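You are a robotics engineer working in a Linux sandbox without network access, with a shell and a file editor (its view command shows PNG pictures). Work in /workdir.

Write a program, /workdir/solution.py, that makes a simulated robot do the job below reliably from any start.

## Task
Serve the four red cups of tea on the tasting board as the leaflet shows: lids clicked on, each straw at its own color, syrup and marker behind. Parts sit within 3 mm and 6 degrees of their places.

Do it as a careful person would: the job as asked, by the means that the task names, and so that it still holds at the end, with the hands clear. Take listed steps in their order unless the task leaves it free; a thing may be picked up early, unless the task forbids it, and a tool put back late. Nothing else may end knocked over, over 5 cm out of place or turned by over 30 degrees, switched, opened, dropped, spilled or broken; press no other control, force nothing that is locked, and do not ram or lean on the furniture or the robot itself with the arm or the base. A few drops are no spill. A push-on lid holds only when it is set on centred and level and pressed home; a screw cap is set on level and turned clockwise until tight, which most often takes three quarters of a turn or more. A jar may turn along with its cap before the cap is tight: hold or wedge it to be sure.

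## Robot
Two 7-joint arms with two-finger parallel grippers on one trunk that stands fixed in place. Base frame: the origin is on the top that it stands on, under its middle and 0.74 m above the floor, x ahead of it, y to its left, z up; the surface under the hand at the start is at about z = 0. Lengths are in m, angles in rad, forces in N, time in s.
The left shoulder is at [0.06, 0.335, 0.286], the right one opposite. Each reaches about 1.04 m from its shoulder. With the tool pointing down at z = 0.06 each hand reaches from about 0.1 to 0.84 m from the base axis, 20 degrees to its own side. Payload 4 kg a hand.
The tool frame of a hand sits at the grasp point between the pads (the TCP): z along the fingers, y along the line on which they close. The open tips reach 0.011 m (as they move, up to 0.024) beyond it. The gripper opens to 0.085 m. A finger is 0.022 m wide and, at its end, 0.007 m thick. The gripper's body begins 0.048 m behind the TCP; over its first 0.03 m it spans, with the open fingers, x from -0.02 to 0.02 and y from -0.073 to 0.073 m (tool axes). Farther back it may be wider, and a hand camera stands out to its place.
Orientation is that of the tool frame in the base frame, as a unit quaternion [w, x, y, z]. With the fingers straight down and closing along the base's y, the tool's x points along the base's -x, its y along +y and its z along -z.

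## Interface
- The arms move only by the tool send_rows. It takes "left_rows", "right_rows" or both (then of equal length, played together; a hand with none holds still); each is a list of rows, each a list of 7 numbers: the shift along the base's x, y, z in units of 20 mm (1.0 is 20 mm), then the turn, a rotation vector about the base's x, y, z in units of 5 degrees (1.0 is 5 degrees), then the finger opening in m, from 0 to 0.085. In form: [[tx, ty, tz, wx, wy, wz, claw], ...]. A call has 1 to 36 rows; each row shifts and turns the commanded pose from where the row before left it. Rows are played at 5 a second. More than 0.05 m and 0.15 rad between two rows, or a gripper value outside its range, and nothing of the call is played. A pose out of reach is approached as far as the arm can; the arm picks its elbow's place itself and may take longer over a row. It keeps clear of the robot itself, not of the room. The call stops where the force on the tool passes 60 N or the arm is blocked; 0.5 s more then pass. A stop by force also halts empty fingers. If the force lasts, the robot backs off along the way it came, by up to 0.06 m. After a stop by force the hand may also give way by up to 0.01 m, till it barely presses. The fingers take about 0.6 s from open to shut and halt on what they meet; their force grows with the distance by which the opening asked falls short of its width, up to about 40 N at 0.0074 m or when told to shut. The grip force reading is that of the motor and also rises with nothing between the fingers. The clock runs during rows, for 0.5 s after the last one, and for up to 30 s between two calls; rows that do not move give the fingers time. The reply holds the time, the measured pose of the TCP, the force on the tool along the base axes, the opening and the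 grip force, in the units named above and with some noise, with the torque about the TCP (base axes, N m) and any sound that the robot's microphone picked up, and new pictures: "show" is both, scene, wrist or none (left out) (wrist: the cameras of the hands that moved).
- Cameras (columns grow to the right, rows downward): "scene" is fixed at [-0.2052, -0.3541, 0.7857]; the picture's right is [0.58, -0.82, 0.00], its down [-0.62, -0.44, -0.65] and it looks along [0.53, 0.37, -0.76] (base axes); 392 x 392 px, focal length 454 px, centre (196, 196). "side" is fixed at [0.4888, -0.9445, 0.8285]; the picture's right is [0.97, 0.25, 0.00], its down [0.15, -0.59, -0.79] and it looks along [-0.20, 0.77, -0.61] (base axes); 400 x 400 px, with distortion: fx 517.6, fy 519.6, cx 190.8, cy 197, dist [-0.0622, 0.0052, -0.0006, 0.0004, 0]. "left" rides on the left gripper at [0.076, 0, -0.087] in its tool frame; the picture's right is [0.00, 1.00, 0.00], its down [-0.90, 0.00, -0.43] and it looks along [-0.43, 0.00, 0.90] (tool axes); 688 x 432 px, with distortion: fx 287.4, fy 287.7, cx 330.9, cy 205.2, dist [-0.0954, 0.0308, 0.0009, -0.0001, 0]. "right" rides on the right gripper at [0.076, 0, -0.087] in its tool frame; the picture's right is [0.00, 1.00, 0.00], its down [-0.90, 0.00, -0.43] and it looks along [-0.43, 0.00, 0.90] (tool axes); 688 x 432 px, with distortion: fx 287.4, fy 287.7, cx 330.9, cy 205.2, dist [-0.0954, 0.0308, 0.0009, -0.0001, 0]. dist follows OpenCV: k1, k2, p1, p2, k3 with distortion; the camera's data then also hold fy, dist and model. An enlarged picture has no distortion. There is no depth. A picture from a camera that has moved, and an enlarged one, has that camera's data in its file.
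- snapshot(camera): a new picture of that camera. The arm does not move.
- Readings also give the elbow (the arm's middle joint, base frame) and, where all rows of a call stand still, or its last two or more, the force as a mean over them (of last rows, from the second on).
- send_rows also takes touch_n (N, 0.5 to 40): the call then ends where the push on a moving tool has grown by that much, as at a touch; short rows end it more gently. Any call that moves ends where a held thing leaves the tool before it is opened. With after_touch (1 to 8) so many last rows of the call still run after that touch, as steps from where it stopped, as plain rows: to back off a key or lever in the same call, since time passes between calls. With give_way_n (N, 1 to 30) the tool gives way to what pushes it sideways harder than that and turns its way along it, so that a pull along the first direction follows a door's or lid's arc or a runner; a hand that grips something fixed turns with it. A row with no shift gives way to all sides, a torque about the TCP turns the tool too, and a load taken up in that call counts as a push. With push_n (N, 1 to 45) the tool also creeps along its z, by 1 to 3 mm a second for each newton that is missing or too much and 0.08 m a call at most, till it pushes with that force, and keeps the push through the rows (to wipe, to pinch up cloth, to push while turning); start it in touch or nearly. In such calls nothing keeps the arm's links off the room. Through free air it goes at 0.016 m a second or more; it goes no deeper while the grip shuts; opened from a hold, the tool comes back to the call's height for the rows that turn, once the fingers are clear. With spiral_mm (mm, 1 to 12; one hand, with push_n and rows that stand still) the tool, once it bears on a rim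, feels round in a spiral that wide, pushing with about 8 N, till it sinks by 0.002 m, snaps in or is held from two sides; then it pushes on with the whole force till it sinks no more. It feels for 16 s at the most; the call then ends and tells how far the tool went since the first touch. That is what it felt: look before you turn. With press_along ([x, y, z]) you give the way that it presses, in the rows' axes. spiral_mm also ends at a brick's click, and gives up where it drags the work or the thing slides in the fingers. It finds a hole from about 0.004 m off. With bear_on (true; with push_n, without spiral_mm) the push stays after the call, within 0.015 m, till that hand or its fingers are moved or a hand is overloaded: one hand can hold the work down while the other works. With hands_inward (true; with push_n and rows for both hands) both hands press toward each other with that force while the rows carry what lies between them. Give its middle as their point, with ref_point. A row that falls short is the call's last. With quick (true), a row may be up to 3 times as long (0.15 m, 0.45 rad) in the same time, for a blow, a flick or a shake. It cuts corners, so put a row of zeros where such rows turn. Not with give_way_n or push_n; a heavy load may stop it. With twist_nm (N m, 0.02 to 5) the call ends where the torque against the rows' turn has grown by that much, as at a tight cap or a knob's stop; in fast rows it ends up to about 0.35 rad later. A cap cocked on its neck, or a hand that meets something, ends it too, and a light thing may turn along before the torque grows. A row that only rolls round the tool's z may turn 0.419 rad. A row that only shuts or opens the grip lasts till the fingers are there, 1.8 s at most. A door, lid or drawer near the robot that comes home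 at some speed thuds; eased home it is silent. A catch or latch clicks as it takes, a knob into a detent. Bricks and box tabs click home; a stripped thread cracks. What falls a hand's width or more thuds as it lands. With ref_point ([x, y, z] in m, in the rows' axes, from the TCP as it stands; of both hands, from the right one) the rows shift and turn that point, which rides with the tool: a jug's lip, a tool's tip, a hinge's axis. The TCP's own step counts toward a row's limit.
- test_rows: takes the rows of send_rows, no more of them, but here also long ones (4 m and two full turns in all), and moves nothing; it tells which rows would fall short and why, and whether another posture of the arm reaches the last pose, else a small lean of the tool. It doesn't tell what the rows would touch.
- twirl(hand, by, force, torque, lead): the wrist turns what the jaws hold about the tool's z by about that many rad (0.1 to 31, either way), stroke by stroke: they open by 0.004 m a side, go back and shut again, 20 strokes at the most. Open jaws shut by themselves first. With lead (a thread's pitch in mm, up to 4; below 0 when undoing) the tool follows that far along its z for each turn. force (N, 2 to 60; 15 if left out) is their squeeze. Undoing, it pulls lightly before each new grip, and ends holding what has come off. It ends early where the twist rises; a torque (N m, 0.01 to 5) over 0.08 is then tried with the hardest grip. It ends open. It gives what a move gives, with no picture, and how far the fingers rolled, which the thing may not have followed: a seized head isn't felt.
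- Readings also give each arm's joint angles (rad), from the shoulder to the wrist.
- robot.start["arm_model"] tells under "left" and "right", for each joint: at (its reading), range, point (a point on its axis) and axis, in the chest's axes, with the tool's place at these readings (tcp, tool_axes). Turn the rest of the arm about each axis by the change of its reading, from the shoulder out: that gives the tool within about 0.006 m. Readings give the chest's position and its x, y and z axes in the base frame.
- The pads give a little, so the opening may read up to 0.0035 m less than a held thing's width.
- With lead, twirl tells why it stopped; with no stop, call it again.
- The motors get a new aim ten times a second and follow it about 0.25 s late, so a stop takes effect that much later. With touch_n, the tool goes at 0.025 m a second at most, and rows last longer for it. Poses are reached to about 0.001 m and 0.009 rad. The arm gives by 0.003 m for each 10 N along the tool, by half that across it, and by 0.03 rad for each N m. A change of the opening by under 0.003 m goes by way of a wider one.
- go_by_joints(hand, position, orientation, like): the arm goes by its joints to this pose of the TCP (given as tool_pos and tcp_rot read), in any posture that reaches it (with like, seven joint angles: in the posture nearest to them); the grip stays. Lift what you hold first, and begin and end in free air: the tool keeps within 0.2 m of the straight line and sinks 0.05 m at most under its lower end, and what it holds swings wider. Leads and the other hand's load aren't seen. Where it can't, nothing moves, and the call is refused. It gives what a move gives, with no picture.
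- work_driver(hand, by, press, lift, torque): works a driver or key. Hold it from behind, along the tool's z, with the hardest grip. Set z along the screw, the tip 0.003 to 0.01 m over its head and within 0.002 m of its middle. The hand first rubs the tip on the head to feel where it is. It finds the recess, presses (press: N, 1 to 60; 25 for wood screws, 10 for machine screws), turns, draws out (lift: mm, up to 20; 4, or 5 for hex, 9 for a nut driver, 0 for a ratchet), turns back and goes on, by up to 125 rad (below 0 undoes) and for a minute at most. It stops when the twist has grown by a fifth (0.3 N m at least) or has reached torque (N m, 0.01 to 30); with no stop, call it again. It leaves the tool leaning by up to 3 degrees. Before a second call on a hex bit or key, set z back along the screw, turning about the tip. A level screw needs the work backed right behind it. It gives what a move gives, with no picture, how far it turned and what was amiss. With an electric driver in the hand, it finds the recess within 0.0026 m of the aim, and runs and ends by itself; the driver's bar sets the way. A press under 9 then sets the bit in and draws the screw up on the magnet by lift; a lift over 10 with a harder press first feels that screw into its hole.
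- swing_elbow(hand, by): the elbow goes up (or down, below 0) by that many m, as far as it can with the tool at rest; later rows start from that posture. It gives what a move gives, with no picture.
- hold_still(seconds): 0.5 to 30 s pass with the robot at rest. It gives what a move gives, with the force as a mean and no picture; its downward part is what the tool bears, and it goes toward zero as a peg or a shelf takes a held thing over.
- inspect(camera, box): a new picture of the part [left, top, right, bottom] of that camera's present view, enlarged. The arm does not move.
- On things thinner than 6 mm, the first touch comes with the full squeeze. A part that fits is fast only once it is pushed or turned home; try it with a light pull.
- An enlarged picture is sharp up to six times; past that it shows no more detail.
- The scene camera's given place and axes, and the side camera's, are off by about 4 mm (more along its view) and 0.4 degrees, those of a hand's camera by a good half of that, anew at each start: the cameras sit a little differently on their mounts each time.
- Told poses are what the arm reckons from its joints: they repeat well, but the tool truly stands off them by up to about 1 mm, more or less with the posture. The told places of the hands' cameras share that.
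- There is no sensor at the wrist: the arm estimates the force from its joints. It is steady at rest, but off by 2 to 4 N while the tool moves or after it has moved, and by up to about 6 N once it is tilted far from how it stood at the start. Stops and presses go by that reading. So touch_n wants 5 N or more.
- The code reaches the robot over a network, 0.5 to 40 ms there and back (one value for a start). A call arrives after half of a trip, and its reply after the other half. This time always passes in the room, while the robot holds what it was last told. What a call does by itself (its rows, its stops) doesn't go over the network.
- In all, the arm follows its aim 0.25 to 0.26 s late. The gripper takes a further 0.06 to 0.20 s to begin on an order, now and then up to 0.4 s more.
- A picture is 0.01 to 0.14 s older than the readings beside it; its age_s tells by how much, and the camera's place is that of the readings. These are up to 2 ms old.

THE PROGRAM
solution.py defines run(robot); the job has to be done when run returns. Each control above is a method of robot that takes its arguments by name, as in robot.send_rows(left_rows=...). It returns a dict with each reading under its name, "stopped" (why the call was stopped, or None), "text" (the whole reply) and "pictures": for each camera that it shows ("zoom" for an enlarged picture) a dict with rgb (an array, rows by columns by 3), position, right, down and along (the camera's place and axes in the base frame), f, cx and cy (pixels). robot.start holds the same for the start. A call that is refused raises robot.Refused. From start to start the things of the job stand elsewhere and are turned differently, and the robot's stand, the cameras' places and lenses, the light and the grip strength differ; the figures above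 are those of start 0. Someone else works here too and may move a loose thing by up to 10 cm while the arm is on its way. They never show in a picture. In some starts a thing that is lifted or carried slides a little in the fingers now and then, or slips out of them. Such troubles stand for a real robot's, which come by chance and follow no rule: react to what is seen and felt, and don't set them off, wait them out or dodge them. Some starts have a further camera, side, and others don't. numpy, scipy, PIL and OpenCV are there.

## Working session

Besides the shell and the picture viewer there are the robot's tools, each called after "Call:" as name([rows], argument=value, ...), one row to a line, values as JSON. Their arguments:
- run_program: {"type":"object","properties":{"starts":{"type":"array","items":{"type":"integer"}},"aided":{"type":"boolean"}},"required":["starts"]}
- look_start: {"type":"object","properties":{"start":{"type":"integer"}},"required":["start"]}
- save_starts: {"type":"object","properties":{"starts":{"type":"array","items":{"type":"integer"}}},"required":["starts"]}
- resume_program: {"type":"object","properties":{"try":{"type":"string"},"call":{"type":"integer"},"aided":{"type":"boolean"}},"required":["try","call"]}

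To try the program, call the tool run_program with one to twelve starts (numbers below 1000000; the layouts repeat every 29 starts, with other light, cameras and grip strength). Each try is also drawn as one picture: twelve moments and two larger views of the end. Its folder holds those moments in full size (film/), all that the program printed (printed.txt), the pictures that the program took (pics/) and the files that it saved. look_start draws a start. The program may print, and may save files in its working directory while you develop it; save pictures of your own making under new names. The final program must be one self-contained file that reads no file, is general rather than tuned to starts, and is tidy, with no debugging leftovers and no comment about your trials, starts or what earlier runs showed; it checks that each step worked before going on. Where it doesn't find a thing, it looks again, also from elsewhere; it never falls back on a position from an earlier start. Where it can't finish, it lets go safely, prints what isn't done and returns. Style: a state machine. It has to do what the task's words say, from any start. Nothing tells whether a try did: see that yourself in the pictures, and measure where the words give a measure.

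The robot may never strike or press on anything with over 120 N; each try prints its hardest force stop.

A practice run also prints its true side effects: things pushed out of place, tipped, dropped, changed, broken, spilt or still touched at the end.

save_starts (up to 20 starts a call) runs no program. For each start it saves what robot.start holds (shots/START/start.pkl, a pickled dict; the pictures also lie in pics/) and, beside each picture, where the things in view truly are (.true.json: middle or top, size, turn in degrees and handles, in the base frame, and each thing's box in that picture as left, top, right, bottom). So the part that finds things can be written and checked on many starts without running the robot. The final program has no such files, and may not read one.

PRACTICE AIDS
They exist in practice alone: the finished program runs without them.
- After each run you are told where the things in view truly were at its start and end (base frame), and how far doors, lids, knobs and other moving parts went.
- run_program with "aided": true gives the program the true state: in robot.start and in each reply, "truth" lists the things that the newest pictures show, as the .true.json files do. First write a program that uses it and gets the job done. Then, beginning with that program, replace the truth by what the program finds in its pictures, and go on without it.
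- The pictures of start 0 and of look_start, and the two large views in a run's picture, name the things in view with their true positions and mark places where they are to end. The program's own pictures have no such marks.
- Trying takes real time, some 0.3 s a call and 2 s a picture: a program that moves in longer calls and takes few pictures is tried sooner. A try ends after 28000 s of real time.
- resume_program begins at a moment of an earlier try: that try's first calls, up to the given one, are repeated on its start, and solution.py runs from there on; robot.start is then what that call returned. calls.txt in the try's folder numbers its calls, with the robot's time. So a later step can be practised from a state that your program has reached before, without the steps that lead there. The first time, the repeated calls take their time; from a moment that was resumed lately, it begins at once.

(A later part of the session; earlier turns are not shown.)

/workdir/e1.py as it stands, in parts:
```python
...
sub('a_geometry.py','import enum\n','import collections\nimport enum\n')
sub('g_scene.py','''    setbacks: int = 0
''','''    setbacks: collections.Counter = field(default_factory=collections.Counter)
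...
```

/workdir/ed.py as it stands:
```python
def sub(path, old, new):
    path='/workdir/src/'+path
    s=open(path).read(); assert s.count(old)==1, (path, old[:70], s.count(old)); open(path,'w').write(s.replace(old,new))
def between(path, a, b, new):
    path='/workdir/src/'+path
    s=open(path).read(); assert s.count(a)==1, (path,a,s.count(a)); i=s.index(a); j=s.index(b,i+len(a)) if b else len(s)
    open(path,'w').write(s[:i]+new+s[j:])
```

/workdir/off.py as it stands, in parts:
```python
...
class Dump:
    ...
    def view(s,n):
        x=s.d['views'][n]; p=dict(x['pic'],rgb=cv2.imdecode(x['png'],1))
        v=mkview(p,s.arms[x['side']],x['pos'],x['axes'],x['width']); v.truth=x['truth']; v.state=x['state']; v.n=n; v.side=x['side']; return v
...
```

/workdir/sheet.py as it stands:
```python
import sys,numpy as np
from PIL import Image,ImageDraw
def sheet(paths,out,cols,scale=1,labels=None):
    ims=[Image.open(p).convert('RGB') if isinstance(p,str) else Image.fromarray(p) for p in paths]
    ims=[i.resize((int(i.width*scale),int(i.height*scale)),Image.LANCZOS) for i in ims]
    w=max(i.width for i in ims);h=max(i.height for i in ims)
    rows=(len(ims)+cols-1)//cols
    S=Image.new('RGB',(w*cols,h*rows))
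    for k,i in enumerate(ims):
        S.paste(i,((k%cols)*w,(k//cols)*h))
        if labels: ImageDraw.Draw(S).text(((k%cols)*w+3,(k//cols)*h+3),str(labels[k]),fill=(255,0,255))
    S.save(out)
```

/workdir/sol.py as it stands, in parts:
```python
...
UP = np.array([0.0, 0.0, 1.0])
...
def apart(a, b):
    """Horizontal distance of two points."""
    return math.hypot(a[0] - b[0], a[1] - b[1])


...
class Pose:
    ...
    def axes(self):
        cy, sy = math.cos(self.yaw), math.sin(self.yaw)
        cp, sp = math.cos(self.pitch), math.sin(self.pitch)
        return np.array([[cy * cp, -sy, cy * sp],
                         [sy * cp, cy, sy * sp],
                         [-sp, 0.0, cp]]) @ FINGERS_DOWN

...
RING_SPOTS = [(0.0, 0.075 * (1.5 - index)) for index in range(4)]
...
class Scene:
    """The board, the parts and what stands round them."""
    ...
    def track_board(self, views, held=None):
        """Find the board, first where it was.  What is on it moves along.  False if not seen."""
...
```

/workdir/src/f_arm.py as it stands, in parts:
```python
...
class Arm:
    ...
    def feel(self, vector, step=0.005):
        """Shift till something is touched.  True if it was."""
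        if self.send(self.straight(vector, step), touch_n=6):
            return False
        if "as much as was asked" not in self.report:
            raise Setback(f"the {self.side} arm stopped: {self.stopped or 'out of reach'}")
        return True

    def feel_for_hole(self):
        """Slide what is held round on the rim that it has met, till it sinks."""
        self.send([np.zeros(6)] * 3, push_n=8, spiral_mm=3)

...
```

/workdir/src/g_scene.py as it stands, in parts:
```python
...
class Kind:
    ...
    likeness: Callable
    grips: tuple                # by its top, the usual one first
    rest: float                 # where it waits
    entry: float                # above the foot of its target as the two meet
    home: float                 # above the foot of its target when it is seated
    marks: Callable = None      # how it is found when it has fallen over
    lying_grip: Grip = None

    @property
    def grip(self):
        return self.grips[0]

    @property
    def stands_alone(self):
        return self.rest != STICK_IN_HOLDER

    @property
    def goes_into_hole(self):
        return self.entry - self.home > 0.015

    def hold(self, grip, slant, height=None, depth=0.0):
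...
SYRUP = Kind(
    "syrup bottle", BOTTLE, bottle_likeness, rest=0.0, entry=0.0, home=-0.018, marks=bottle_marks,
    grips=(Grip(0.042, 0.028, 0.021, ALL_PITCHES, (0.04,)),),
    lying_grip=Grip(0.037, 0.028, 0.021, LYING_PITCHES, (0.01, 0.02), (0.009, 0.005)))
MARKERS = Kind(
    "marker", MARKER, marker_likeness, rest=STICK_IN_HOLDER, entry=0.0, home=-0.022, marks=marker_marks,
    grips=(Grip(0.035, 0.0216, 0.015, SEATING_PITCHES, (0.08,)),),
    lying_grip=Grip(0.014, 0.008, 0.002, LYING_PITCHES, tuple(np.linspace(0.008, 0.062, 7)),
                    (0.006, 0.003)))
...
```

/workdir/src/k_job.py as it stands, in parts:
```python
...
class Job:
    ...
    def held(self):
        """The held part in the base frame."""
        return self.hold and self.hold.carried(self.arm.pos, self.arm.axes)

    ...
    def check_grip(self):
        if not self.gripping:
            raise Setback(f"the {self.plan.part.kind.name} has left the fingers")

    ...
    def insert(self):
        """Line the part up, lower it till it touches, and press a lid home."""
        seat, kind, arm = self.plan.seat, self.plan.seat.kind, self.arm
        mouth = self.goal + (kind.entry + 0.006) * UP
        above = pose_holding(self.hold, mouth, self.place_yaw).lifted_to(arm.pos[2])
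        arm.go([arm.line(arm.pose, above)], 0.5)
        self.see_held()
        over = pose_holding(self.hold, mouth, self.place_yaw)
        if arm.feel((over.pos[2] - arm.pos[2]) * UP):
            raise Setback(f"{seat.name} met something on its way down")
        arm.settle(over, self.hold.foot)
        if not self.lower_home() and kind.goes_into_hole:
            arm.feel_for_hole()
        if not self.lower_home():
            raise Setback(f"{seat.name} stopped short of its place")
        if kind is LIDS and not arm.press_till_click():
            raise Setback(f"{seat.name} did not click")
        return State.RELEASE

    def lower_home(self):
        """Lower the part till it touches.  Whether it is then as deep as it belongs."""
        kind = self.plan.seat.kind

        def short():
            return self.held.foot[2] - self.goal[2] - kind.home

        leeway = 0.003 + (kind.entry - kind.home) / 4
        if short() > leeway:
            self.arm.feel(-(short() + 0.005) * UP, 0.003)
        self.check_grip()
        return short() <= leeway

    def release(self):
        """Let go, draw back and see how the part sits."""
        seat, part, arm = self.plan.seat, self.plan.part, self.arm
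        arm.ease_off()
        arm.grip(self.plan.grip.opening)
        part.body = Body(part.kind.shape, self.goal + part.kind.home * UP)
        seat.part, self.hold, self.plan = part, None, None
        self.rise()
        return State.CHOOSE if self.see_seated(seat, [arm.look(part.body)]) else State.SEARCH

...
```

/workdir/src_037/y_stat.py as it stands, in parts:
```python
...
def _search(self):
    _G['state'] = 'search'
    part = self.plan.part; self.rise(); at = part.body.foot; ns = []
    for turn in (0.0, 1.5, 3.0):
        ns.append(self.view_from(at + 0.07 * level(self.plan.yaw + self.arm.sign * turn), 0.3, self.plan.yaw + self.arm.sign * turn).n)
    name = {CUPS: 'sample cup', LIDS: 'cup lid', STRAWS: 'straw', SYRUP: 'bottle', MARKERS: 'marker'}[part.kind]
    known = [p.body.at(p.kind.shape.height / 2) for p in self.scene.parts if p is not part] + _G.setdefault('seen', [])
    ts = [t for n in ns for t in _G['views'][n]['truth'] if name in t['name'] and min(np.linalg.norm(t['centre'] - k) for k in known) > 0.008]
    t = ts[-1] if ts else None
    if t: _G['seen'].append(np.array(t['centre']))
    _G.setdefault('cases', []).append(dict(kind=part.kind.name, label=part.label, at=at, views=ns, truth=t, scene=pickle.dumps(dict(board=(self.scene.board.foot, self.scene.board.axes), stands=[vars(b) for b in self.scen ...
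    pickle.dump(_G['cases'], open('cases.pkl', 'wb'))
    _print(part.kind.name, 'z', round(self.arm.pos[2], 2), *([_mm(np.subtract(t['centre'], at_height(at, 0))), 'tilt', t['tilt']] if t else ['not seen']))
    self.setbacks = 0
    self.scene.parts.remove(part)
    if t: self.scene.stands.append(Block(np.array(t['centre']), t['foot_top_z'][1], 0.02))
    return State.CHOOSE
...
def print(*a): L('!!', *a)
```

```bash
cd /workdir && cat > t28.py <<'EOF'
# true offsets of the cups from the ring centres, at each stage (aided runs)
from off import *
import sys,glob
from multiprocessing import Pool
def one(run):
    try: D=Dump(run)
    except Exception: return ''
    V=D.d['views']
    if not V[0]['truth']: return ''
    sc=Scene(); sv=[D.view(i) for i,v in enumerate(V) if v['state']=='survey'][2:5]
    if not sc.track_board(sv): return ''
    b=sc.board; B=[t for v in V for t in v['truth'] if 'board' in t['name']]
    moved=np.linalg.norm(np.subtract(B[-1]['centre'],B[0]['centre'])); out=[]
    for s in RING_SPOTS:
        c=np.array(B[-1]['centre'])+b.axes@np.array([-0.026,s[1],0])
        seq=[apart(t['centre'],c)*1000 for v in V for t in v['truth'] if 'sample cup' in t['name'] and apart(t['centre'],c)<0.008 and t['centre'][2]<0.045]
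        lid=[apart(t['centre'],c)*1000 for v in V for t in v['truth'] if 'lid' in t['name'] and apart(t['centre'],c)<0.008 and abs(t['centre'][2]-0.068)<0.002]
        out.append(f"{seq[0]:.1f}>{seq[-1]:.1f}({lid[-1] if lid else 0:.1f})" if seq else '-')
    return f"{run} moved {moved*1000:.1f} "+'  '.join(out)
with Pool(2) as p:
    for l in p.map(one,[r.split('/')[1] for a in sys.argv[1:] for r in sorted(glob.glob('runs/'+a))]):
        if l: print(l)
EOF
python3 t28.py '02[2-9]*' '03[0-6]*' '041*'
```

```text
022_start20 moved 0.0 1.3>1.3(0.0)  1.1>1.1(0.0)  1.9>1.9(0.0)  0.2>0.2(0.0)
022_start21 moved 0.0 0.8>0.8(0.0)  1.7>1.7(0.0)  2.1>2.1(0.0)  1.3>1.3(0.0)
022_start23 moved 0.0 1.0>1.0(0.0)  2.0>2.0(0.0)  2.1>2.1(0.0)  1.4>1.4(0.0)
022_start24 moved 0.0 0.7>0.7(0.0)  1.2>1.2(0.0)  1.5>1.5(0.0)  1.7>1.7(0.0)
023_start22 moved 0.0 -  -  -  -
023_start25 moved 0.0 0.5>0.5(0.5)  1.3>1.3(1.3)  0.2>1.4(1.4)  1.1>1.8(1.8)
023_start26 moved 0.0 1.7>1.7(1.7)  1.8>1.8(0.0)  1.2>1.2(1.2)  0.6>1.6(1.6)
023_start27 moved 0.0 0.7>0.3(0.3)  1.7>2.5(2.5)  1.2>1.9(1.9)  2.0>2.0(2.0)
024_start12 moved 0.0 0.2>0.8(0.8)  0.2>0.8(0.8)  1.0>1.2(1.2)  0.2>1.2(1.2)
024_start4 moved 0.0 1.4>1.4(1.4)  0.7>0.7(0.7)  1.5>0.8(0.8)  1.5>1.4(1.4)
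024_start5 moved 0.0 0.4>0.4(0.4)  1.8>1.8(1.8)  1.2>1.2(0.0)  1.1>1.8(1.8)
025_start22 moved 0.0 0.1>0.1(0.0)  0.7>1.6(1.6)  1.5>1.5(1.5)  0.8>0.8(0.0)
025_start5 moved 0.0 0.8>1.5(1.5)  1.6>1.6(1.6)  1.3>1.3(0.0)  1.1>1.6(1.6)
027_start22 moved 0.0 0.9>1.9(1.9)  1.0>1.6(1.6)  0.5>1.8(1.8)  0.8>0.2(0.2)
027_start5 moved 0.0 0.4>0.4(0.4)  0.8>1.6(1.6)  1.3>2.3(2.3)  1.6>1.1(1.1)
028_start20 moved 0.0 1.0>1.0(1.0)  0.6>1.6(1.6)  0.7>1.7(1.7)  1.1>0.8(0.8)
028_start23 moved 0.0 1.0>0.6(0.6)  1.4>0.9(0.9)  1.3>2.0(0.0)  1.4>1.4(1.4)
028_start28 moved 10.0 0.5>0.5(0.0)  1.8>1.8(0.0)  0.9>1.5(1.5)  0.0>0.0(0.0)
032_start1 moved 0.0 0.5>0.5(0.5)  1.6>1.6(1.6)  1.4>1.9(1.9)  0.4>1.4(1.4)
032_start2 moved 0.0 0.4>1.3(1.3)  1.3>2.1(2.1)  0.9>1.2(1.2)  0.3>0.7(0.7)
032_start3 moved 0.0 0.2>1.5(1.5)  1.0>1.0(1.0)  1.0>1.3(1.3)  1.4>2.2(2.2)
033_start6 moved 0.0 0.4>1.8(1.8)  1.9>1.7(1.7)  1.3>1.8(1.8)  0.9>0.7(0.7)
033_start7 moved 0.0 0.5>1.7(1.7)  0.7>2.1(2.1)  1.6>1.6(1.6)  0.9>2.3(2.3)
033_start8 moved 0.0 0.5>1.6(1.6)  1.7>2.4(2.4)  1.1>2.1(2.1)  1.7>2.6(2.6)
033_start9 moved 0.0 1.4>2.4(2.4)  1.1>0.8(0.8)  0.2>2.0(2.0)  0.6>1.8(1.8)
041_start5024 moved 2.2 1.5>1.5(1.5)  0.7>2.1(2.1)  1.6>2.6(2.6)  2.6>1.5(1.5)
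041_start62 moved 0.0 0.8>1.6(1.6)  0.7>0.7(0.7)  0.6>1.6(1.6)  0.6>1.6(1.6)
```

```bash
cd /workdir && cat > e2.py <<'EOF'
from ed import *
sub('g_scene.py','''    @property
    def goes_into_hole(self):
        return self.entry - self.home > 0.015

''','')
sub('k_job.py','''        if not self.lower_home() and kind.goes_into_hole:
            arm.feel_for_hole()
        if not self.lower_home():
''','''        home = self.lower_home()
        if not home and self.misses and kind in (SYRUP, MARKERS):
            arm.feel_for_hole()
            home = self.lower_home()
        if not home:
''')
between('k_job.py','    def lower_home(self):','    def release(self):','''    def lower_home(self):
        """Lower the part till it touches.  True if it is then as deep as it belongs."""
        kind = self.plan.seat.kind
        depth = self.goal[2] + kind.home
        self.arm.feel((depth - 0.005 - self.held.foot[2]) * UP, 0.003)
        self.check_grip()
        return self.held.foot[2] - depth < 0.003 + (kind.entry - kind.home) / 4

''')
EOF
python3 e2.py; ./build.sh src/z_debug.py; python3 fin.py 037_start58 037_start59 037_start60 037_start61 037_start63 037_start64 037_start65 037_start66 037_start67 037_start68 037_start69 041_start5024
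```

```text
(no output)
```

View /workdir/a.png

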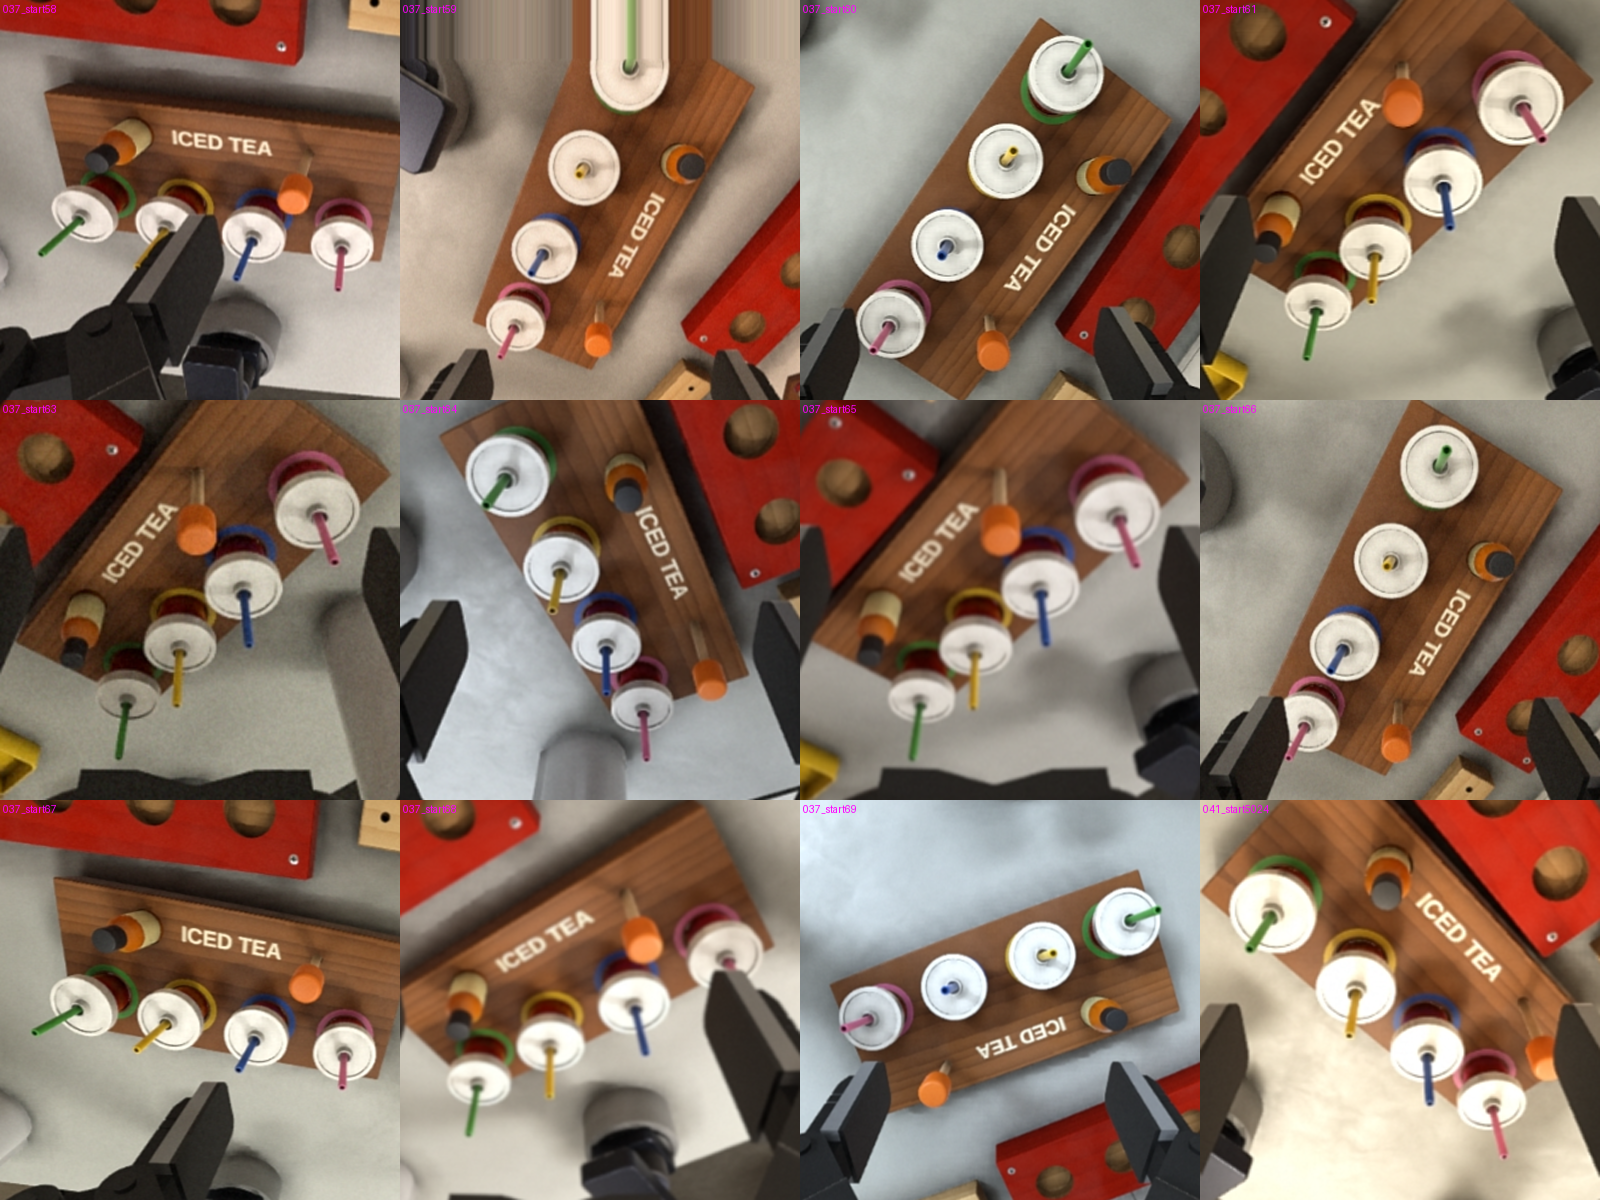

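Call:
run_program(starts=[5017,5026,5046,5025,5047,5059,5036,5041,5038,5000,5023,5012])

```text
start 5017: the program ran to its end; ended at 575 s after 422 calls; force stops 0; side effects: none; picture: runs/042_start5017/film.png
truly, at the start (base frame, m): tasting board middle [0.223, 0.005, 0.016], turned -89.0 degrees; sample cup middle [0.385, 0.218, 0.049], turned -90.0 degrees; reusable straw middle [0.395, -0.18, 0.055], turned -90.0 degrees; sample cup middle [0.385, 0.143, 0.049], turned -90.0 degrees; reusable straw middle [0.395, -0.108, 0.055], turned -90.0 degrees; sample cup middle [0.385, 0.068, 0.049], turned -90.0 degrees; reusable straw middle [0.395, -0.216, 0.055], turned -90.0 degrees; sample cup middle [0.385, -0.007, 0.049], turned -90.0 degrees; reusable straw middle [0.395, -0.144, 0.055], turned -90.0 degrees; syrup bottle middle [0.239, -0.292, 0.038], turned -80.0 degrees; order marker middle [0.395, -0.252, 0.057], turned -90.0 degrees; cup lid middle [0.138, -0.202, 0.007], turned -91.0 degrees; cup lid middle [0.057, 0.195, 0.007], turned -95.0 degrees; cup lid middle [0.336, -0.244, 0.007], turned -79.0 degrees; cup lid middle [0.217, 0.244, 0.007], turned -62.0 degrees; leaflet middle [0.558, 0.052, 0.133], turned -95.0 degrees
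truly, at the end (base frame, m): tasting board middle [0.224, 0.005, 0.016], turned -89.0 degrees; sample cup middle [0.196, 0.118, 0.043], turned 148.0 degrees; reusable straw middle [0.196, 0.118, 0.071], turned 165.0 degrees; sample cup middle [0.197, 0.044, 0.043], turned -93.0 degrees; reusable straw middle [0.197, 0.044, 0.071], turned 180.0 degrees; sample cup middle [0.198, -0.032, 0.043], turned -92.0 degrees; reusable straw middle [0.198, -0.033, 0.071], turned 165.0 degrees; sample cup middle [0.2, -0.109, 0.043], turned -153.0 degrees; reusable straw middle [0.2, -0.109, 0.071], turned -165.0 degrees; syrup bottle middle [0.265, 0.08, 0.052], turned -156.0 degrees; order marker middle [0.266, -0.07, 0.06], turned 150.0 degrees; cup lid middle [0.198, -0.032, 0.068], turned -144.0 degrees; cup lid middle [0.197, 0.044, 0.068], turned 100.0 degrees; cup lid middle [0.2, -0.109, 0.068], turned 163.0 degrees; cup lid middle [0.196, 0.118, 0.068], turned 138.0 degrees; bearing bridge middle [0.235, 0.525, 0.112], turned -90.0 degrees
searches 0
calls 422 views 97 clock 575.4 cpu 58 setbacks 0

start 5026: the program ran to its end; ended at 588 s after 416 calls; force stops 0; side effects: none; picture: runs/042_start5026/film.png
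truly, at the start (base frame, m): tasting board middle [0.29, 0.008, 0.016], turned -93.0 degrees; sample cup middle [0.435, 0.218, 0.049], turned -90.0 degrees; reusable straw middle [0.445, -0.18, 0.055], turned -90.0 degrees; sample cup middle [0.435, 0.143, 0.049], turned -90.0 degrees; reusable straw middle [0.445, -0.108, 0.055], turned -90.0 degrees; sample cup middle [0.433, 0.068, 0.049], turned -86.0 degrees; reusable straw middle [0.445, -0.216, 0.055], turned -90.0 degrees; sample cup middle [0.435, -0.007, 0.049], turned -90.0 degrees; reusable straw middle [0.445, -0.144, 0.055], turned -90.0 degrees; syrup bottle middle [0.073, -0.139, 0.038], turned -47.0 degrees; order marker middle [0.445, -0.252, 0.057], turned -90.0 degrees; cup lid middle [0.195, -0.224, 0.007], turned 53.0 degrees; cup lid middle [0.14, 0.13, 0.007], turned -117.0 degrees; cup lid middle [0.375, -0.219, 0.007], turned -117.0 degrees; cup lid middle [0.206, 0.258, 0.007], turned -62.0 degrees; leaflet middle [0.582, -0.026, 0.133], turned -88.0 degrees
truly, at the end (base frame, m): tasting board middle [0.29, 0.008, 0.016], turned -93.0 degrees; sample cup middle [0.271, 0.123, 0.043], turned -58.0 degrees; sample cup middle [0.268, 0.048, 0.043], turned -153.0 degrees; sample cup middle [0.262, -0.027, 0.043], turned -105.0 degrees; reusable straw middle [0.262, -0.028, 0.071], turned 180.0 degrees; sample cup middle [0.26, -0.103, 0.043], turned -45.0 degrees; reusable straw middle [0.259, -0.103, 0.071], turned 180.0 degrees; syrup bottle middle [0.336, 0.081, 0.052], turned -47.0 degrees; order marker middle [0.329, -0.067, 0.06], turned 77.0 degrees; cup lid middle [0.26, -0.103, 0.068], turned 8.0 degrees; cup lid middle [0.268, 0.048, 0.068], turned 123.0 degrees; cup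 lid middle [0.262, -0.027, 0.068], turned 138.0 degrees; cup lid middle [0.271, 0.123, 0.068], turned 133.0 degrees; bearing bridge middle [0.285, 0.525, 0.112], turned -90.0 degrees; rotor disc middle [0.285, 0.525, 0.093], turned -90.0 degrees; muddler middle [0.31, -0.523, 0.053], turned -90.0 degrees
searches 0
calls 416 views 97 clock 588.4 cpu 63 setbacks 0

start 5046: the program ran to its end; ended at 618 s after 424 calls; force stops 0; side effects: none; picture: runs/042_start5046/film.png
truly, at the start (base frame, m): tasting board middle [0.223, 0.005, 0.016], turned -89.0 degrees; sample cup middle [0.385, 0.218, 0.049], turned -90.0 degrees; reusable straw middle [0.395, -0.18, 0.055], turned -90.0 degrees; sample cup middle [0.385, 0.143, 0.049], turned -90.0 degrees; reusable straw middle [0.395, -0.108, 0.055], turned -90.0 degrees; sample cup middle [0.385, 0.068, 0.049], turned -90.0 degrees; reusable straw middle [0.395, -0.216, 0.055], turned -90.0 degrees; sample cup middle [0.385, -0.007, 0.049], turned -90.0 degrees; reusable straw middle [0.395, -0.144, 0.055], turned -90.0 degrees; syrup bottle middle [0.239, -0.292, 0.038], turned -80.0 degrees; order marker middle [0.395, -0.252, 0.057], turned -90.0 degrees; cup lid middle [0.138, -0.202, 0.007], turned -91.0 degrees; cup lid middle [0.057, 0.195, 0.007], turned -95.0 degrees; cup lid middle [0.336, -0.244, 0.007], turned -79.0 degrees; cup lid middle [0.217, 0.244, 0.007], turned -62.0 degrees; leaflet middle [0.558, 0.052, 0.133], turned -95.0 degrees
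truly, at the end (base frame, m): tasting board middle [0.223, 0.005, 0.016], turned -89.0 degrees; sample cup middle [0.195, 0.118, 0.043], turned 152.0 degrees; sample cup middle [0.197, 0.043, 0.043], turned -90.0 degrees; sample cup middle [0.198, -0.032, 0.043], turned -90.0 degrees; sample cup middle [0.199, -0.108, 0.043], turned -151.0 degrees; syrup bottle middle [0.265, 0.079, 0.052], turned -125.0 degrees; order marker middle [0.266, -0.07, 0.06], turned 90.0 degrees; cup lid middle [0.198, -0.032, 0.068], turned -151.0 degrees; cup lid middle [0.197, 0.043, 0.068], turned 100.0 degrees; cup lid middle [0.199, -0.108, 0.068], turned 161.0 degrees; cup lid middle [0.195, 0.118, 0.068], turned 135.0 degrees; bearing bridge middle [0.235, 0.525, 0.112], turned -90.0 degrees; muddler middle [0.26, -0.523, 0.053], turned -90.0 degrees; leaflet middle [0.553, 0.545, 0.133], turned -90.0 degrees; pourer middle [0.26, -0.631, 0.029], turned -90.0 degrees; bottle stopper middle [0.26, -0.577, 0.017], turned -90.0 degrees
searches 0
calls 424 views 97 clock 617.5 cpu 72 setbacks 0

start 5025: the program ran to its end; ended at 567 s after 414 calls; force stops 0; side effects: none; picture: runs/042_start5025/film.png
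truly, at the start (base frame, m): tasting board middle [0.229, 0.01, 0.016], turned -86.0 degrees; sample cup middle [0.385, 0.217, 0.049], turned -90.0 degrees; reusable straw middle [0.395, -0.18, 0.055], turned -90.0 degrees; sample cup middle [0.385, 0.142, 0.049], turned -90.0 degrees; reusable straw middle [0.395, -0.108, 0.055], turned -90.0 degrees; sample cup middle [0.385, 0.067, 0.049], turned -90.0 degrees; reusable straw middle [0.395, -0.216, 0.055], turned -90.0 degrees; sample cup middle [0.385, -0.009, 0.049], turned -91.0 degrees; reusable straw middle [0.395, -0.144, 0.055], turned -90.0 degrees; syrup bottle middle [0.44, -0.134, 0.038], turned -32.0 degrees; order marker middle [0.395, -0.252, 0.057], turned -90.0 degrees; cup lid middle [0.082, -0.123, 0.007], turned 27.0 degrees; cup lid middle [0.066, 0.127, 0.007], turned -103.0 degrees; cup lid middle [0.287, -0.224, 0.007], turned -92.0 degrees; cup lid middle [0.25, 0.25, 0.007], turned -19.0 degrees; leaflet middle [0.579, 0.005, 0.133], turned -90.0 degrees
truly, at the end (base frame, m): tasting board middle [0.229, 0.01, 0.016], turned -86.0 degrees; sample cup middle [0.195, 0.121, 0.043], turned 150.0 degrees; reusable straw middle [0.195, 0.121, 0.071], turned -1.0 degrees; sample cup middle [0.201, 0.047, 0.043], turned -94.0 degrees; reusable straw middle [0.2, 0.046, 0.071], turned -90.0 degrees; sample cup middle [0.208, -0.029, 0.043], turned -95.0 degrees; reusable straw middle [0.208, -0.028, 0.071], turned 0.0 degrees; sample cup middle [0.213, -0.105, 0.043], turned -155.0 degrees; reusable straw middle [0.213, -0.105, 0.071], turned -10.0 degrees; syrup bottle middle [0.265, 0.088, 0.052], turned -32.0 degrees; order marker middle [0.277, -0.061, 0.06], turned 90.0 degrees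; cup lid middle [0.208, -0.029, 0.068], turned 8.0 degrees; cup lid middle [0.201, 0.047, 0.068], turned -118.0 degrees; cup lid middle [0.213, -0.105, 0.068], turned -32.0 degrees; cup lid middle [0.195, 0.121, 0.068], turned -34.0 degrees; bearing bridge middle [0.235, 0.525, 0.112], turned -90.0 degrees
searches 0
calls 414 views 97 clock 567.2 cpu 65 setbacks 0

start 5047: the program ran to its end; ended at 618 s after 424 calls; force stops 0; side effects: none; picture: runs/042_start5047/film.png
truly, at the start (base frame, m): tasting board middle [0.193, -0.001, 0.016], turned -83.0 degrees; sample cup middle [0.385, 0.218, 0.049], turned -90.0 degrees; reusable straw middle [0.395, -0.18, 0.055], turned -90.0 degrees; sample cup middle [0.385, 0.143, 0.049], turned -90.0 degrees; reusable straw middle [0.395, -0.108, 0.055], turned -90.0 degrees; sample cup middle [0.385, 0.068, 0.049], turned -90.0 degrees; reusable straw middle [0.395, -0.216, 0.055], turned -90.0 degrees; sample cup middle [0.385, -0.007, 0.049], turned -89.0 degrees; reusable straw middle [0.395, -0.144, 0.055], turned -90.0 degrees; syrup bottle middle [0.194, -0.302, 0.038], turned -90.0 degrees; order marker middle [0.395, -0.252, 0.057], turned -90.0 degrees; cup lid middle [0.185, -0.214, 0.007], turned -99.0 degrees; cup lid middle [0.117, 0.232, 0.007], turned -122.0 degrees; cup lid middle [0.267, -0.245, 0.007], turned 102.0 degrees; cup lid middle [0.261, 0.225, 0.007], turned -73.0 degrees; leaflet middle [0.55, 0.036, 0.133], turned -97.0 degrees
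truly, at the end (base frame, m): tasting board middle [0.193, -0.001, 0.016], turned -83.0 degrees; sample cup middle [0.155, 0.107, 0.043], turned 150.0 degrees; reusable straw middle [0.155, 0.107, 0.071], turned 0.0 degrees; sample cup middle [0.164, 0.034, 0.043], turned -93.0 degrees; reusable straw middle [0.164, 0.034, 0.071], turned -1.0 degrees; sample cup middle [0.171, -0.042, 0.043], turned -33.0 degrees; reusable straw middle [0.171, -0.042, 0.071], turned 15.0 degrees; sample cup middle [0.182, -0.117, 0.043], turned -149.0 degrees; reusable straw middle [0.182, -0.117, 0.071], turned -60.0 degrees; syrup bottle middle [0.227, 0.078, 0.052], turned -135.0 degrees; order marker middle [0.244, -0.07, 0.06], turned 90.0 degrees; cup lid middle [0.182, -0.117, 0.068], turned -145.0 degrees; cup lid middle [0.155, 0.107, 0.068], turned -122.0 degrees; cup lid middle [0.171, -0.042, 0.068], turned -153.0 degrees; cup lid middle [0.164, 0.034, 0.068], turned -58.0 degrees; muddler middle [0.26, -0.523, 0.053], turned -90.0 degrees
searches 0
calls 424 views 97 clock 617.8 cpu 62 setbacks 0

start 5059: the program ran to its end; ended at 956 s after 747 calls; force stops 0; side effects: none; picture: runs/042_start5059/film.png
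truly, at the start (base frame, m): tasting board middle [0.298, -0.006, 0.016], turned -85.0 degrees; sample cup middle [0.435, 0.217, 0.049], turned -90.0 degrees; reusable straw middle [0.445, -0.18, 0.055], turned -90.0 degrees; sample cup middle [0.435, 0.142, 0.049], turned -90.0 degrees; reusable straw middle [0.445, -0.108, 0.055], turned -90.0 degrees; sample cup middle [0.435, 0.067, 0.049], turned -90.0 degrees; reusable straw middle [0.445, -0.216, 0.055], turned -90.0 degrees; sample cup middle [0.435, -0.008, 0.049], turned -90.0 degrees; reusable straw middle [0.445, -0.144, 0.055], turned -90.0 degrees; syrup bottle middle [0.119, -0.112, 0.038], turned 86.0 degrees; order marker middle [0.445, -0.252, 0.057], turned -90.0 degrees; cup lid middle [0.168, -0.186, 0.007], turned -98.0 degrees; cup lid middle [0.129, 0.223, 0.007], turned -125.0 degrees; cup lid middle [0.342, -0.236, 0.007], turned -97.0 degrees; cup lid middle [0.28, 0.256, 0.007], turned -42.0 degrees; leaflet middle [0.61, 0.036, 0.133], turned -90.0 degrees
truly, at the end (base frame, m): tasting board middle [0.298, -0.006, 0.016], turned -85.0 degrees; sample cup middle [0.261, 0.106, 0.043], turned -44.0 degrees; reusable straw middle [0.261, 0.106, 0.071], turned 0.0 degrees; sample cup middle [0.27, 0.03, 0.043], turned -94.0 degrees; reusable straw middle [0.269, 0.03, 0.071], turned -90.0 degrees; sample cup middle [0.274, -0.047, 0.043], turned -97.0 degrees; reusable straw middle [0.445, -0.216, 0.055], turned -90.0 degrees; sample cup middle [0.283, -0.122, 0.043], turned -154.0 degrees; reusable straw middle [0.283, -0.121, 0.071], turned 0.0 degrees; syrup bottle middle [0.332, 0.072, 0.052], turned 26.0 degrees; order marker middle [0.346, -0.076, 0.06], turned 0.0 degrees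; cup lid middle [0.274, -0.047, 0.069], turned -120.0 degrees; cup lid middle [0.27, 0.03, 0.068], turned -170.0 degrees; cup lid middle [0.283, -0.122, 0.068], turned -142.0 degrees; cup lid middle [0.261, 0.106, 0.068], turned 77.0 degrees; thumb knob middle [0.285, 0.581, 0.123], turned -90.0 degrees
insert: the lid at blue did not click
insert: the lid at blue did not click
insert: the lid at blue did not click
insert: the lid at blue did not click
insert: the lid at blue did not click
insert: the lid at blue did not click
insert: the lid at blue did not click
insert: the lid at blue did not click
insert: the lid at blue did not click
insert: the lid at blue did not click
insert: the lid at blue did not click
insert: the lid at blue did not click
not done: the lid at blue
not done: the blue straw
searches 3
calls 747 views 151 clock 956.2 cpu 126 setbacks 12

start 5036: the program ran to its end; ended at 830 s after 576 calls; force stops 0; side effects: none; picture: runs/042_start5036/film.png
truly, at the start (base frame, m): tasting board middle [0.218, -0.001, 0.016], turned -105.0 degrees; sample cup middle [0.385, 0.217, 0.049], turned -90.0 degrees; reusable straw middle [0.395, -0.18, 0.055], turned -90.0 degrees; sample cup middle [0.385, 0.142, 0.049], turned -90.0 degrees; reusable straw middle [0.395, -0.108, 0.055], turned -90.0 degrees; sample cup middle [0.385, 0.067, 0.049], turned -90.0 degrees; reusable straw middle [0.395, -0.216, 0.055], turned -90.0 degrees; sample cup middle [0.385, -0.008, 0.049], turned -90.0 degrees; reusable straw middle [0.395, -0.144, 0.055], turned -90.0 degrees; syrup bottle middle [0.448, -0.235, 0.038], turned 177.0 degrees; order marker middle [0.395, -0.252, 0.057], turned -90.0 degrees; cup lid middle [0.159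, -0.219, 0.007], turned -111.0 degrees; cup lid middle [0.183, 0.226, 0.007], turned -75.0 degrees; cup lid middle [0.29, -0.235, 0.007], turned -102.0 degrees; cup lid middle [0.268, 0.21, 0.007], turned -91.0 degrees; leaflet middle [0.579, 0.005, 0.133], turned -90.0 degrees
truly, at the end (base frame, m): tasting board middle [0.218, -0.001, 0.016], turned -105.0 degrees; sample cup middle [0.223, 0.115, 0.043], turned 150.0 degrees; sample cup middle [0.204, 0.043, 0.043], turned -106.0 degrees; sample cup middle [0.184, -0.029, 0.043], turned -150.0 degrees; sample cup middle [0.166, -0.103, 0.043], turned -42.0 degrees; syrup bottle middle [0.279, 0.061, 0.052], turned -32.0 degrees; order marker middle [0.239, -0.084, 0.06], turned 90.0 degrees; cup lid middle [0.166, -0.103, 0.068], turned 176.0 degrees; cup lid middle [0.204, 0.043, 0.068], turned 120.0 degrees; cup lid middle [0.184, -0.029, 0.068], turned -57.0 degrees; cup lid middle [0.223, 0.115, 0.068], turned -75.0 degrees; bearing bridge middle [0.235, 0.525, 0.112], turned -90.0 degrees; muddler middle [0.26, -0.523, 0.053], turned -90.0 degrees; pourer middle [0.26, -0.631, 0.029], turned -90.0 degrees; leaflet middle [0.554, 0.545, 0.133], turned -90.0 degrees; bottle stopper middle [0.26, -0.577, 0.017], turned -90.0 degrees
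searches 2
calls 576 views 143 clock 829.7 cpu 109 setbacks 0

start 5041: the program ran to its end; ended at 605 s after 431 calls; force stops 0; side effects: none; picture: runs/042_start5041/film.png
truly, at the start (base frame, m): tasting board middle [0.277, -0.053, 0.016], turned -88.0 degrees; sample cup middle [0.435, 0.168, 0.049], turned -90.0 degrees; reusable straw middle [0.445, -0.23, 0.055], turned -90.0 degrees; sample cup middle [0.435, 0.093, 0.049], turned -90.0 degrees; reusable straw middle [0.445, -0.158, 0.055], turned -90.0 degrees; sample cup middle [0.435, 0.018, 0.049], turned -90.0 degrees; reusable straw middle [0.445, -0.266, 0.055], turned -90.0 degrees; sample cup middle [0.435, -0.057, 0.049], turned -90.0 degrees; reusable straw middle [0.445, -0.194, 0.055], turned -90.0 degrees; syrup bottle middle [0.098, -0.047, 0.038], turned 150.0 degrees; order marker middle [0.445, -0.302, 0.057], turned -90.0 degrees; cup lid middle [0.153, -0.282, 0.007], turned -72.0 degrees; cup lid middle [0.189, 0.191, 0.007], turned -94.0 degrees; cup lid middle [0.274, -0.274, 0.007], turned -161.0 degrees; cup lid middle [0.355, 0.156, 0.007], turned 119.0 degrees; leaflet middle [0.616, 0.024, 0.133], turned -90.0 degrees
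truly, at the end (base frame, m): tasting board middle [0.277, -0.053, 0.016], turned -88.0 degrees; sample cup middle [0.247, 0.06, 0.043], turned -30.0 degrees; reusable straw middle [0.247, 0.06, 0.071], turned 0.0 degrees; sample cup middle [0.25, -0.015, 0.043], turned -92.0 degrees; reusable straw middle [0.249, -0.014, 0.071], turned 180.0 degrees; sample cup middle [0.254, -0.091, 0.043], turned -93.0 degrees; reusable straw middle [0.254, -0.091, 0.071], turned 0.0 degrees; sample cup middle [0.256, -0.168, 0.043], turned -154.0 degrees; reusable straw middle [0.256, -0.168, 0.071], turned 180.0 degrees; syrup bottle middle [0.318, 0.023, 0.052], turned 180.0 degrees; order marker middle [0.322, -0.127, 0.06], turned 105.0 degrees; cup lid middle [0.254, -0.091, 0.068], turned -42.0 degrees; cup lid middle [0.247, 0.06, 0.068], turned 145.0 degrees; cup lid middle [0.256, -0.168, 0.068], turned -161.0 degrees; cup lid middle [0.25, -0.015, 0.068], turned -17.0 degrees; thumb knob middle [0.285, 0.531, 0.123], turned -90.0 degrees
searches 0
calls 431 views 97 clock 605.0 cpu 60 setbacks 0

start 5038: the program ran to its end; ended at 691 s after 462 calls; force stops 0; side effects: none; picture: runs/042_start5038/film.png
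truly, at the start (base frame, m): tasting board middle [0.289, -0.038, 0.016], turned -96.0 degrees; sample cup middle [0.435, 0.168, 0.049], turned -90.0 degrees; reusable straw middle [0.445, -0.23, 0.055], turned -90.0 degrees; sample cup middle [0.435, 0.093, 0.049], turned -90.0 degrees; reusable straw middle [0.445, -0.158, 0.055], turned -90.0 degrees; sample cup middle [0.435, 0.018, 0.049], turned -90.0 degrees; reusable straw middle [0.445, -0.266, 0.055], turned -90.0 degrees; sample cup middle [0.435, -0.057, 0.049], turned -90.0 degrees; reusable straw middle [0.445, -0.194, 0.055], turned -90.0 degrees; syrup bottle middle [0.179, -0.242, 0.038], turned 6.0 degrees; order marker middle [0.445, -0.302, 0.057], turned -90.0 degrees; cup lid middle [0.252, -0.245, 0.007], turned -91.0 degrees; cup lid middle [0.158, 0.207, 0.007], turned 131.0 degrees; cup lid middle [0.343, -0.251, 0.007], turned -114.0 degrees; cup lid middle [0.308, 0.193, 0.007], turned -166.0 degrees; leaflet middle [0.598, -0.028, 0.133], turned -92.0 degrees
truly, at the end (base frame, m): tasting board middle [0.289, -0.038, 0.016], turned -96.0 degrees; sample cup middle [0.277, 0.077, 0.043], turned -57.0 degrees; reusable straw middle [0.277, 0.078, 0.071], turned 0.0 degrees; sample cup middle [0.269, 0.001, 0.043], turned -151.0 degrees; reusable straw middle [0.269, 0.0, 0.071], turned 180.0 degrees; sample cup middle [0.261, -0.072, 0.043], turned -107.0 degrees; reusable straw middle [0.261, -0.072, 0.071], turned 1.0 degrees; sample cup middle [0.251, -0.148, 0.043], turned -45.0 degrees; reusable straw middle [0.251, -0.148, 0.071], turned 180.0 degrees; syrup bottle middle [0.338, 0.031, 0.052], turned -114.0 degrees; order marker middle [0.322, -0.117, 0.06], turned 105.0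 degrees; cup lid middle [0.251, -0.148, 0.068], turned -154.0 degrees; cup lid middle [0.269, 0.001, 0.068], turned -20.0 degrees; cup lid middle [0.261, -0.072, 0.068], turned 172.0 degrees; cup lid middle [0.277, 0.077, 0.068], turned 122.0 degrees; bearing bridge middle [0.285, 0.475, 0.112], turned -90.0 degrees
searches 1
calls 462 views 106 clock 691.0 cpu 89 setbacks 0

start 5000: the program ran to its end; ended at 583 s after 417 calls; force stops 0; side effects: none; picture: runs/042_start5000/film.png
truly, at the start (base frame, m): tasting board middle [0.15, 0.016, 0.016], turned -91.0 degrees; sample cup middle [0.335, 0.218, 0.049], turned -90.0 degrees; reusable straw middle [0.345, -0.18, 0.055], turned -90.0 degrees; sample cup middle [0.335, 0.142, 0.049], turned -92.0 degrees; reusable straw middle [0.345, -0.108, 0.055], turned -90.0 degrees; sample cup middle [0.335, 0.068, 0.049], turned -90.0 degrees; reusable straw middle [0.345, -0.216, 0.055], turned -90.0 degrees; sample cup middle [0.335, -0.007, 0.049], turned -90.0 degrees; reusable straw middle [0.345, -0.144, 0.055], turned -90.0 degrees; syrup bottle middle [0.386, -0.072, 0.038], turned -170.0 degrees; order marker middle [0.345, -0.252, 0.057], turned -90.0 degrees; cup lid middle [0.073, -0.235, 0.007], turned -111.0 degrees; cup lid middle [0.013, 0.124, 0.007], turned -119.0 degrees; cup lid middle [0.271, -0.209, 0.007], turned 160.0 degrees; cup lid middle [0.231, 0.227, 0.007], turned -87.0 degrees; leaflet middle [0.529, 0.005, 0.133], turned -90.0 degrees
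truly, at the end (base frame, m): tasting board middle [0.15, 0.016, 0.016], turned -91.0 degrees; sample cup middle [0.128, 0.13, 0.043], turned 27.0 degrees; reusable straw middle [0.128, 0.13, 0.071], turned 0.0 degrees; sample cup middle [0.125, 0.055, 0.043], turned 71.0 degrees; reusable straw middle [0.125, 0.055, 0.071], turned -90.0 degrees; sample cup middle [0.122, -0.022, 0.043], turned -135.0 degrees; reusable straw middle [0.122, -0.022, 0.071], turned -15.0 degrees; sample cup middle [0.122, -0.095, 0.043], turned -76.0 degrees; reusable straw middle [0.121, -0.096, 0.071], turned -180.0 degrees; syrup bottle middle [0.193, 0.09, 0.052], turned -170.0 degrees; order marker middle [0.19, -0.061, 0.06], turned 105.0 degrees; cup lid middle [0.122, -0.022, 0.068], turned 174.0 degrees; cup lid middle [0.128, 0.13, 0.068], turned -13.0 degrees; cup lid middle [0.122, -0.095, 0.068], turned -125.0 degrees; cup lid middle [0.125, 0.055, 0.068], turned 99.0 degrees; thumb knob middle [0.185, 0.581, 0.123], turned -90.0 degrees
searches 0
calls 417 views 97 clock 583.4 cpu 62 setbacks 0

start 5023: the program ran to its end; ended at 581 s after 409 calls; force stops 0; side effects: none; picture: runs/042_start5023/film.png
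truly, at the start (base frame, m): tasting board middle [0.201, -0.1, 0.016], turned -90.0 degrees; sample cup middle [0.335, 0.118, 0.049], turned -90.0 degrees; reusable straw middle [0.345, -0.28, 0.055], turned -90.0 degrees; sample cup middle [0.335, 0.043, 0.049], turned -90.0 degrees; reusable straw middle [0.345, -0.208, 0.055], turned -90.0 degrees; sample cup middle [0.335, -0.032, 0.049], turned -90.0 degrees; reusable straw middle [0.345, -0.316, 0.055], turned -90.0 degrees; sample cup middle [0.335, -0.107, 0.049], turned -90.0 degrees; reusable straw middle [0.345, -0.244, 0.055], turned -90.0 degrees; syrup bottle middle [0.482, -0.41, 0.038], turned -90.0 degrees; order marker middle [0.345, -0.352, 0.057], turned -90.0 degrees; cup lid middle [-0.004, -0.214, 0.007], turned -118.0 degrees; cup lid middle [0.122, 0.139, 0.007], turned -83.0 degrees; cup lid middle [0.269, -0.331, 0.007], turned -101.0 degrees; cup lid middle [0.2, 0.115, 0.007], turned -85.0 degrees; leaflet middle [0.512, -0.078, 0.133], turned -88.0 degrees
truly, at the end (base frame, m): tasting board middle [0.201, -0.1, 0.016], turned -90.0 degrees; sample cup middle [0.177, 0.015, 0.043], turned -45.0 degrees; reusable straw middle [0.176, 0.015, 0.071], turned -11.0 degrees; sample cup middle [0.178, -0.062, 0.043], turned -154.0 degrees; reusable straw middle [0.178, -0.062, 0.071], turned 180.0 degrees; sample cup middle [0.175, -0.137, 0.043], turned -92.0 degrees; reusable straw middle [0.175, -0.137, 0.071], turned 15.0 degrees; sample cup middle [0.175, -0.212, 0.043], turned 15.0 degrees; reusable straw middle [0.175, -0.212, 0.071], turned -75.0 degrees; syrup bottle middle [0.244, -0.025, 0.052], turned 61.0 degrees; order marker middle [0.243, -0.175, 0.06], turned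 -45.0 degrees; cup lid middle [0.175, -0.137, 0.068], turned 2.0 degrees; cup lid middle [0.178, -0.062, 0.068], turned -158.0 degrees; cup lid middle [0.175, -0.212, 0.068], turned -175.0 degrees; cup lid middle [0.177, 0.015, 0.068], turned -145.0 degrees; thumb knob middle [0.185, 0.481, 0.123], turned -90.0 degrees
searches 0
calls 409 views 97 clock 580.9 cpu 59 setbacks 0

start 5012: the program ran to its end; ended at 636 s after 446 calls; force stops 0; side effects: none; picture: runs/042_start5012/film.png
truly, at the start (base frame, m): tasting board middle [0.277, -0.053, 0.016], turned -88.0 degrees; sample cup middle [0.435, 0.168, 0.049], turned -90.0 degrees; reusable straw middle [0.445, -0.23, 0.055], turned -90.0 degrees; sample cup middle [0.435, 0.093, 0.049], turned -90.0 degrees; reusable straw middle [0.445, -0.158, 0.055], turned -90.0 degrees; sample cup middle [0.435, 0.018, 0.049], turned -90.0 degrees; reusable straw middle [0.445, -0.266, 0.055], turned -90.0 degrees; sample cup middle [0.435, -0.057, 0.049], turned -90.0 degrees; reusable straw middle [0.445, -0.194, 0.055], turned -90.0 degrees; syrup bottle middle [0.098, -0.047, 0.038], turned 150.0 degrees; order marker middle [0.445, -0.302, 0.057], turned -90.0 degrees; cup lid middle [0.153, -0.282, 0.007], turned -72.0 degrees; cup lid middle [0.189, 0.191, 0.007], turned -94.0 degrees; cup lid middle [0.274, -0.274, 0.007], turned -161.0 degrees; cup lid middle [0.355, 0.156, 0.007], turned 119.0 degrees; thumb knob middle [0.285, 0.419, 0.123], turned -90.0 degrees
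truly, at the end (base frame, m): tasting board middle [0.277, -0.053, 0.016], turned -88.0 degrees; sample cup middle [0.248, 0.058, 0.043], turned -29.0 degrees; reusable straw middle [0.248, 0.058, 0.071], turned 0.0 degrees; sample cup middle [0.251, -0.015, 0.043], turned -91.0 degrees; reusable straw middle [0.25, -0.015, 0.071], turned 180.0 degrees; sample cup middle [0.253, -0.092, 0.043], turned -91.0 degrees; sample cup middle [0.256, -0.168, 0.043], turned -150.0 degrees; syrup bottle middle [0.317, 0.024, 0.052], turned -180.0 degrees; order marker middle [0.32, -0.128, 0.06], turned 105.0 degrees; cup lid middle [0.253, -0.092, 0.068], turned -42.0 degrees; cup lid middle [0.248, 0.058, 0.068], turned 147.0 degrees; cup lid middle [0.256, -0.168, 0.068], turned 139.0 degrees; cup lid middle [0.251, -0.015, 0.068], turned 119.0 degrees; thumb knob middle [0.285, 0.531, 0.123], turned -90.0 degrees; bearing bridge middle [0.285, 0.475, 0.112], turned -90.0 degrees; rotor disc middle [0.285, 0.475, 0.093], turned -90.0 degrees
searches 1
calls 446 views 106 clock 636.2 cpu 80 setbacks 0
```

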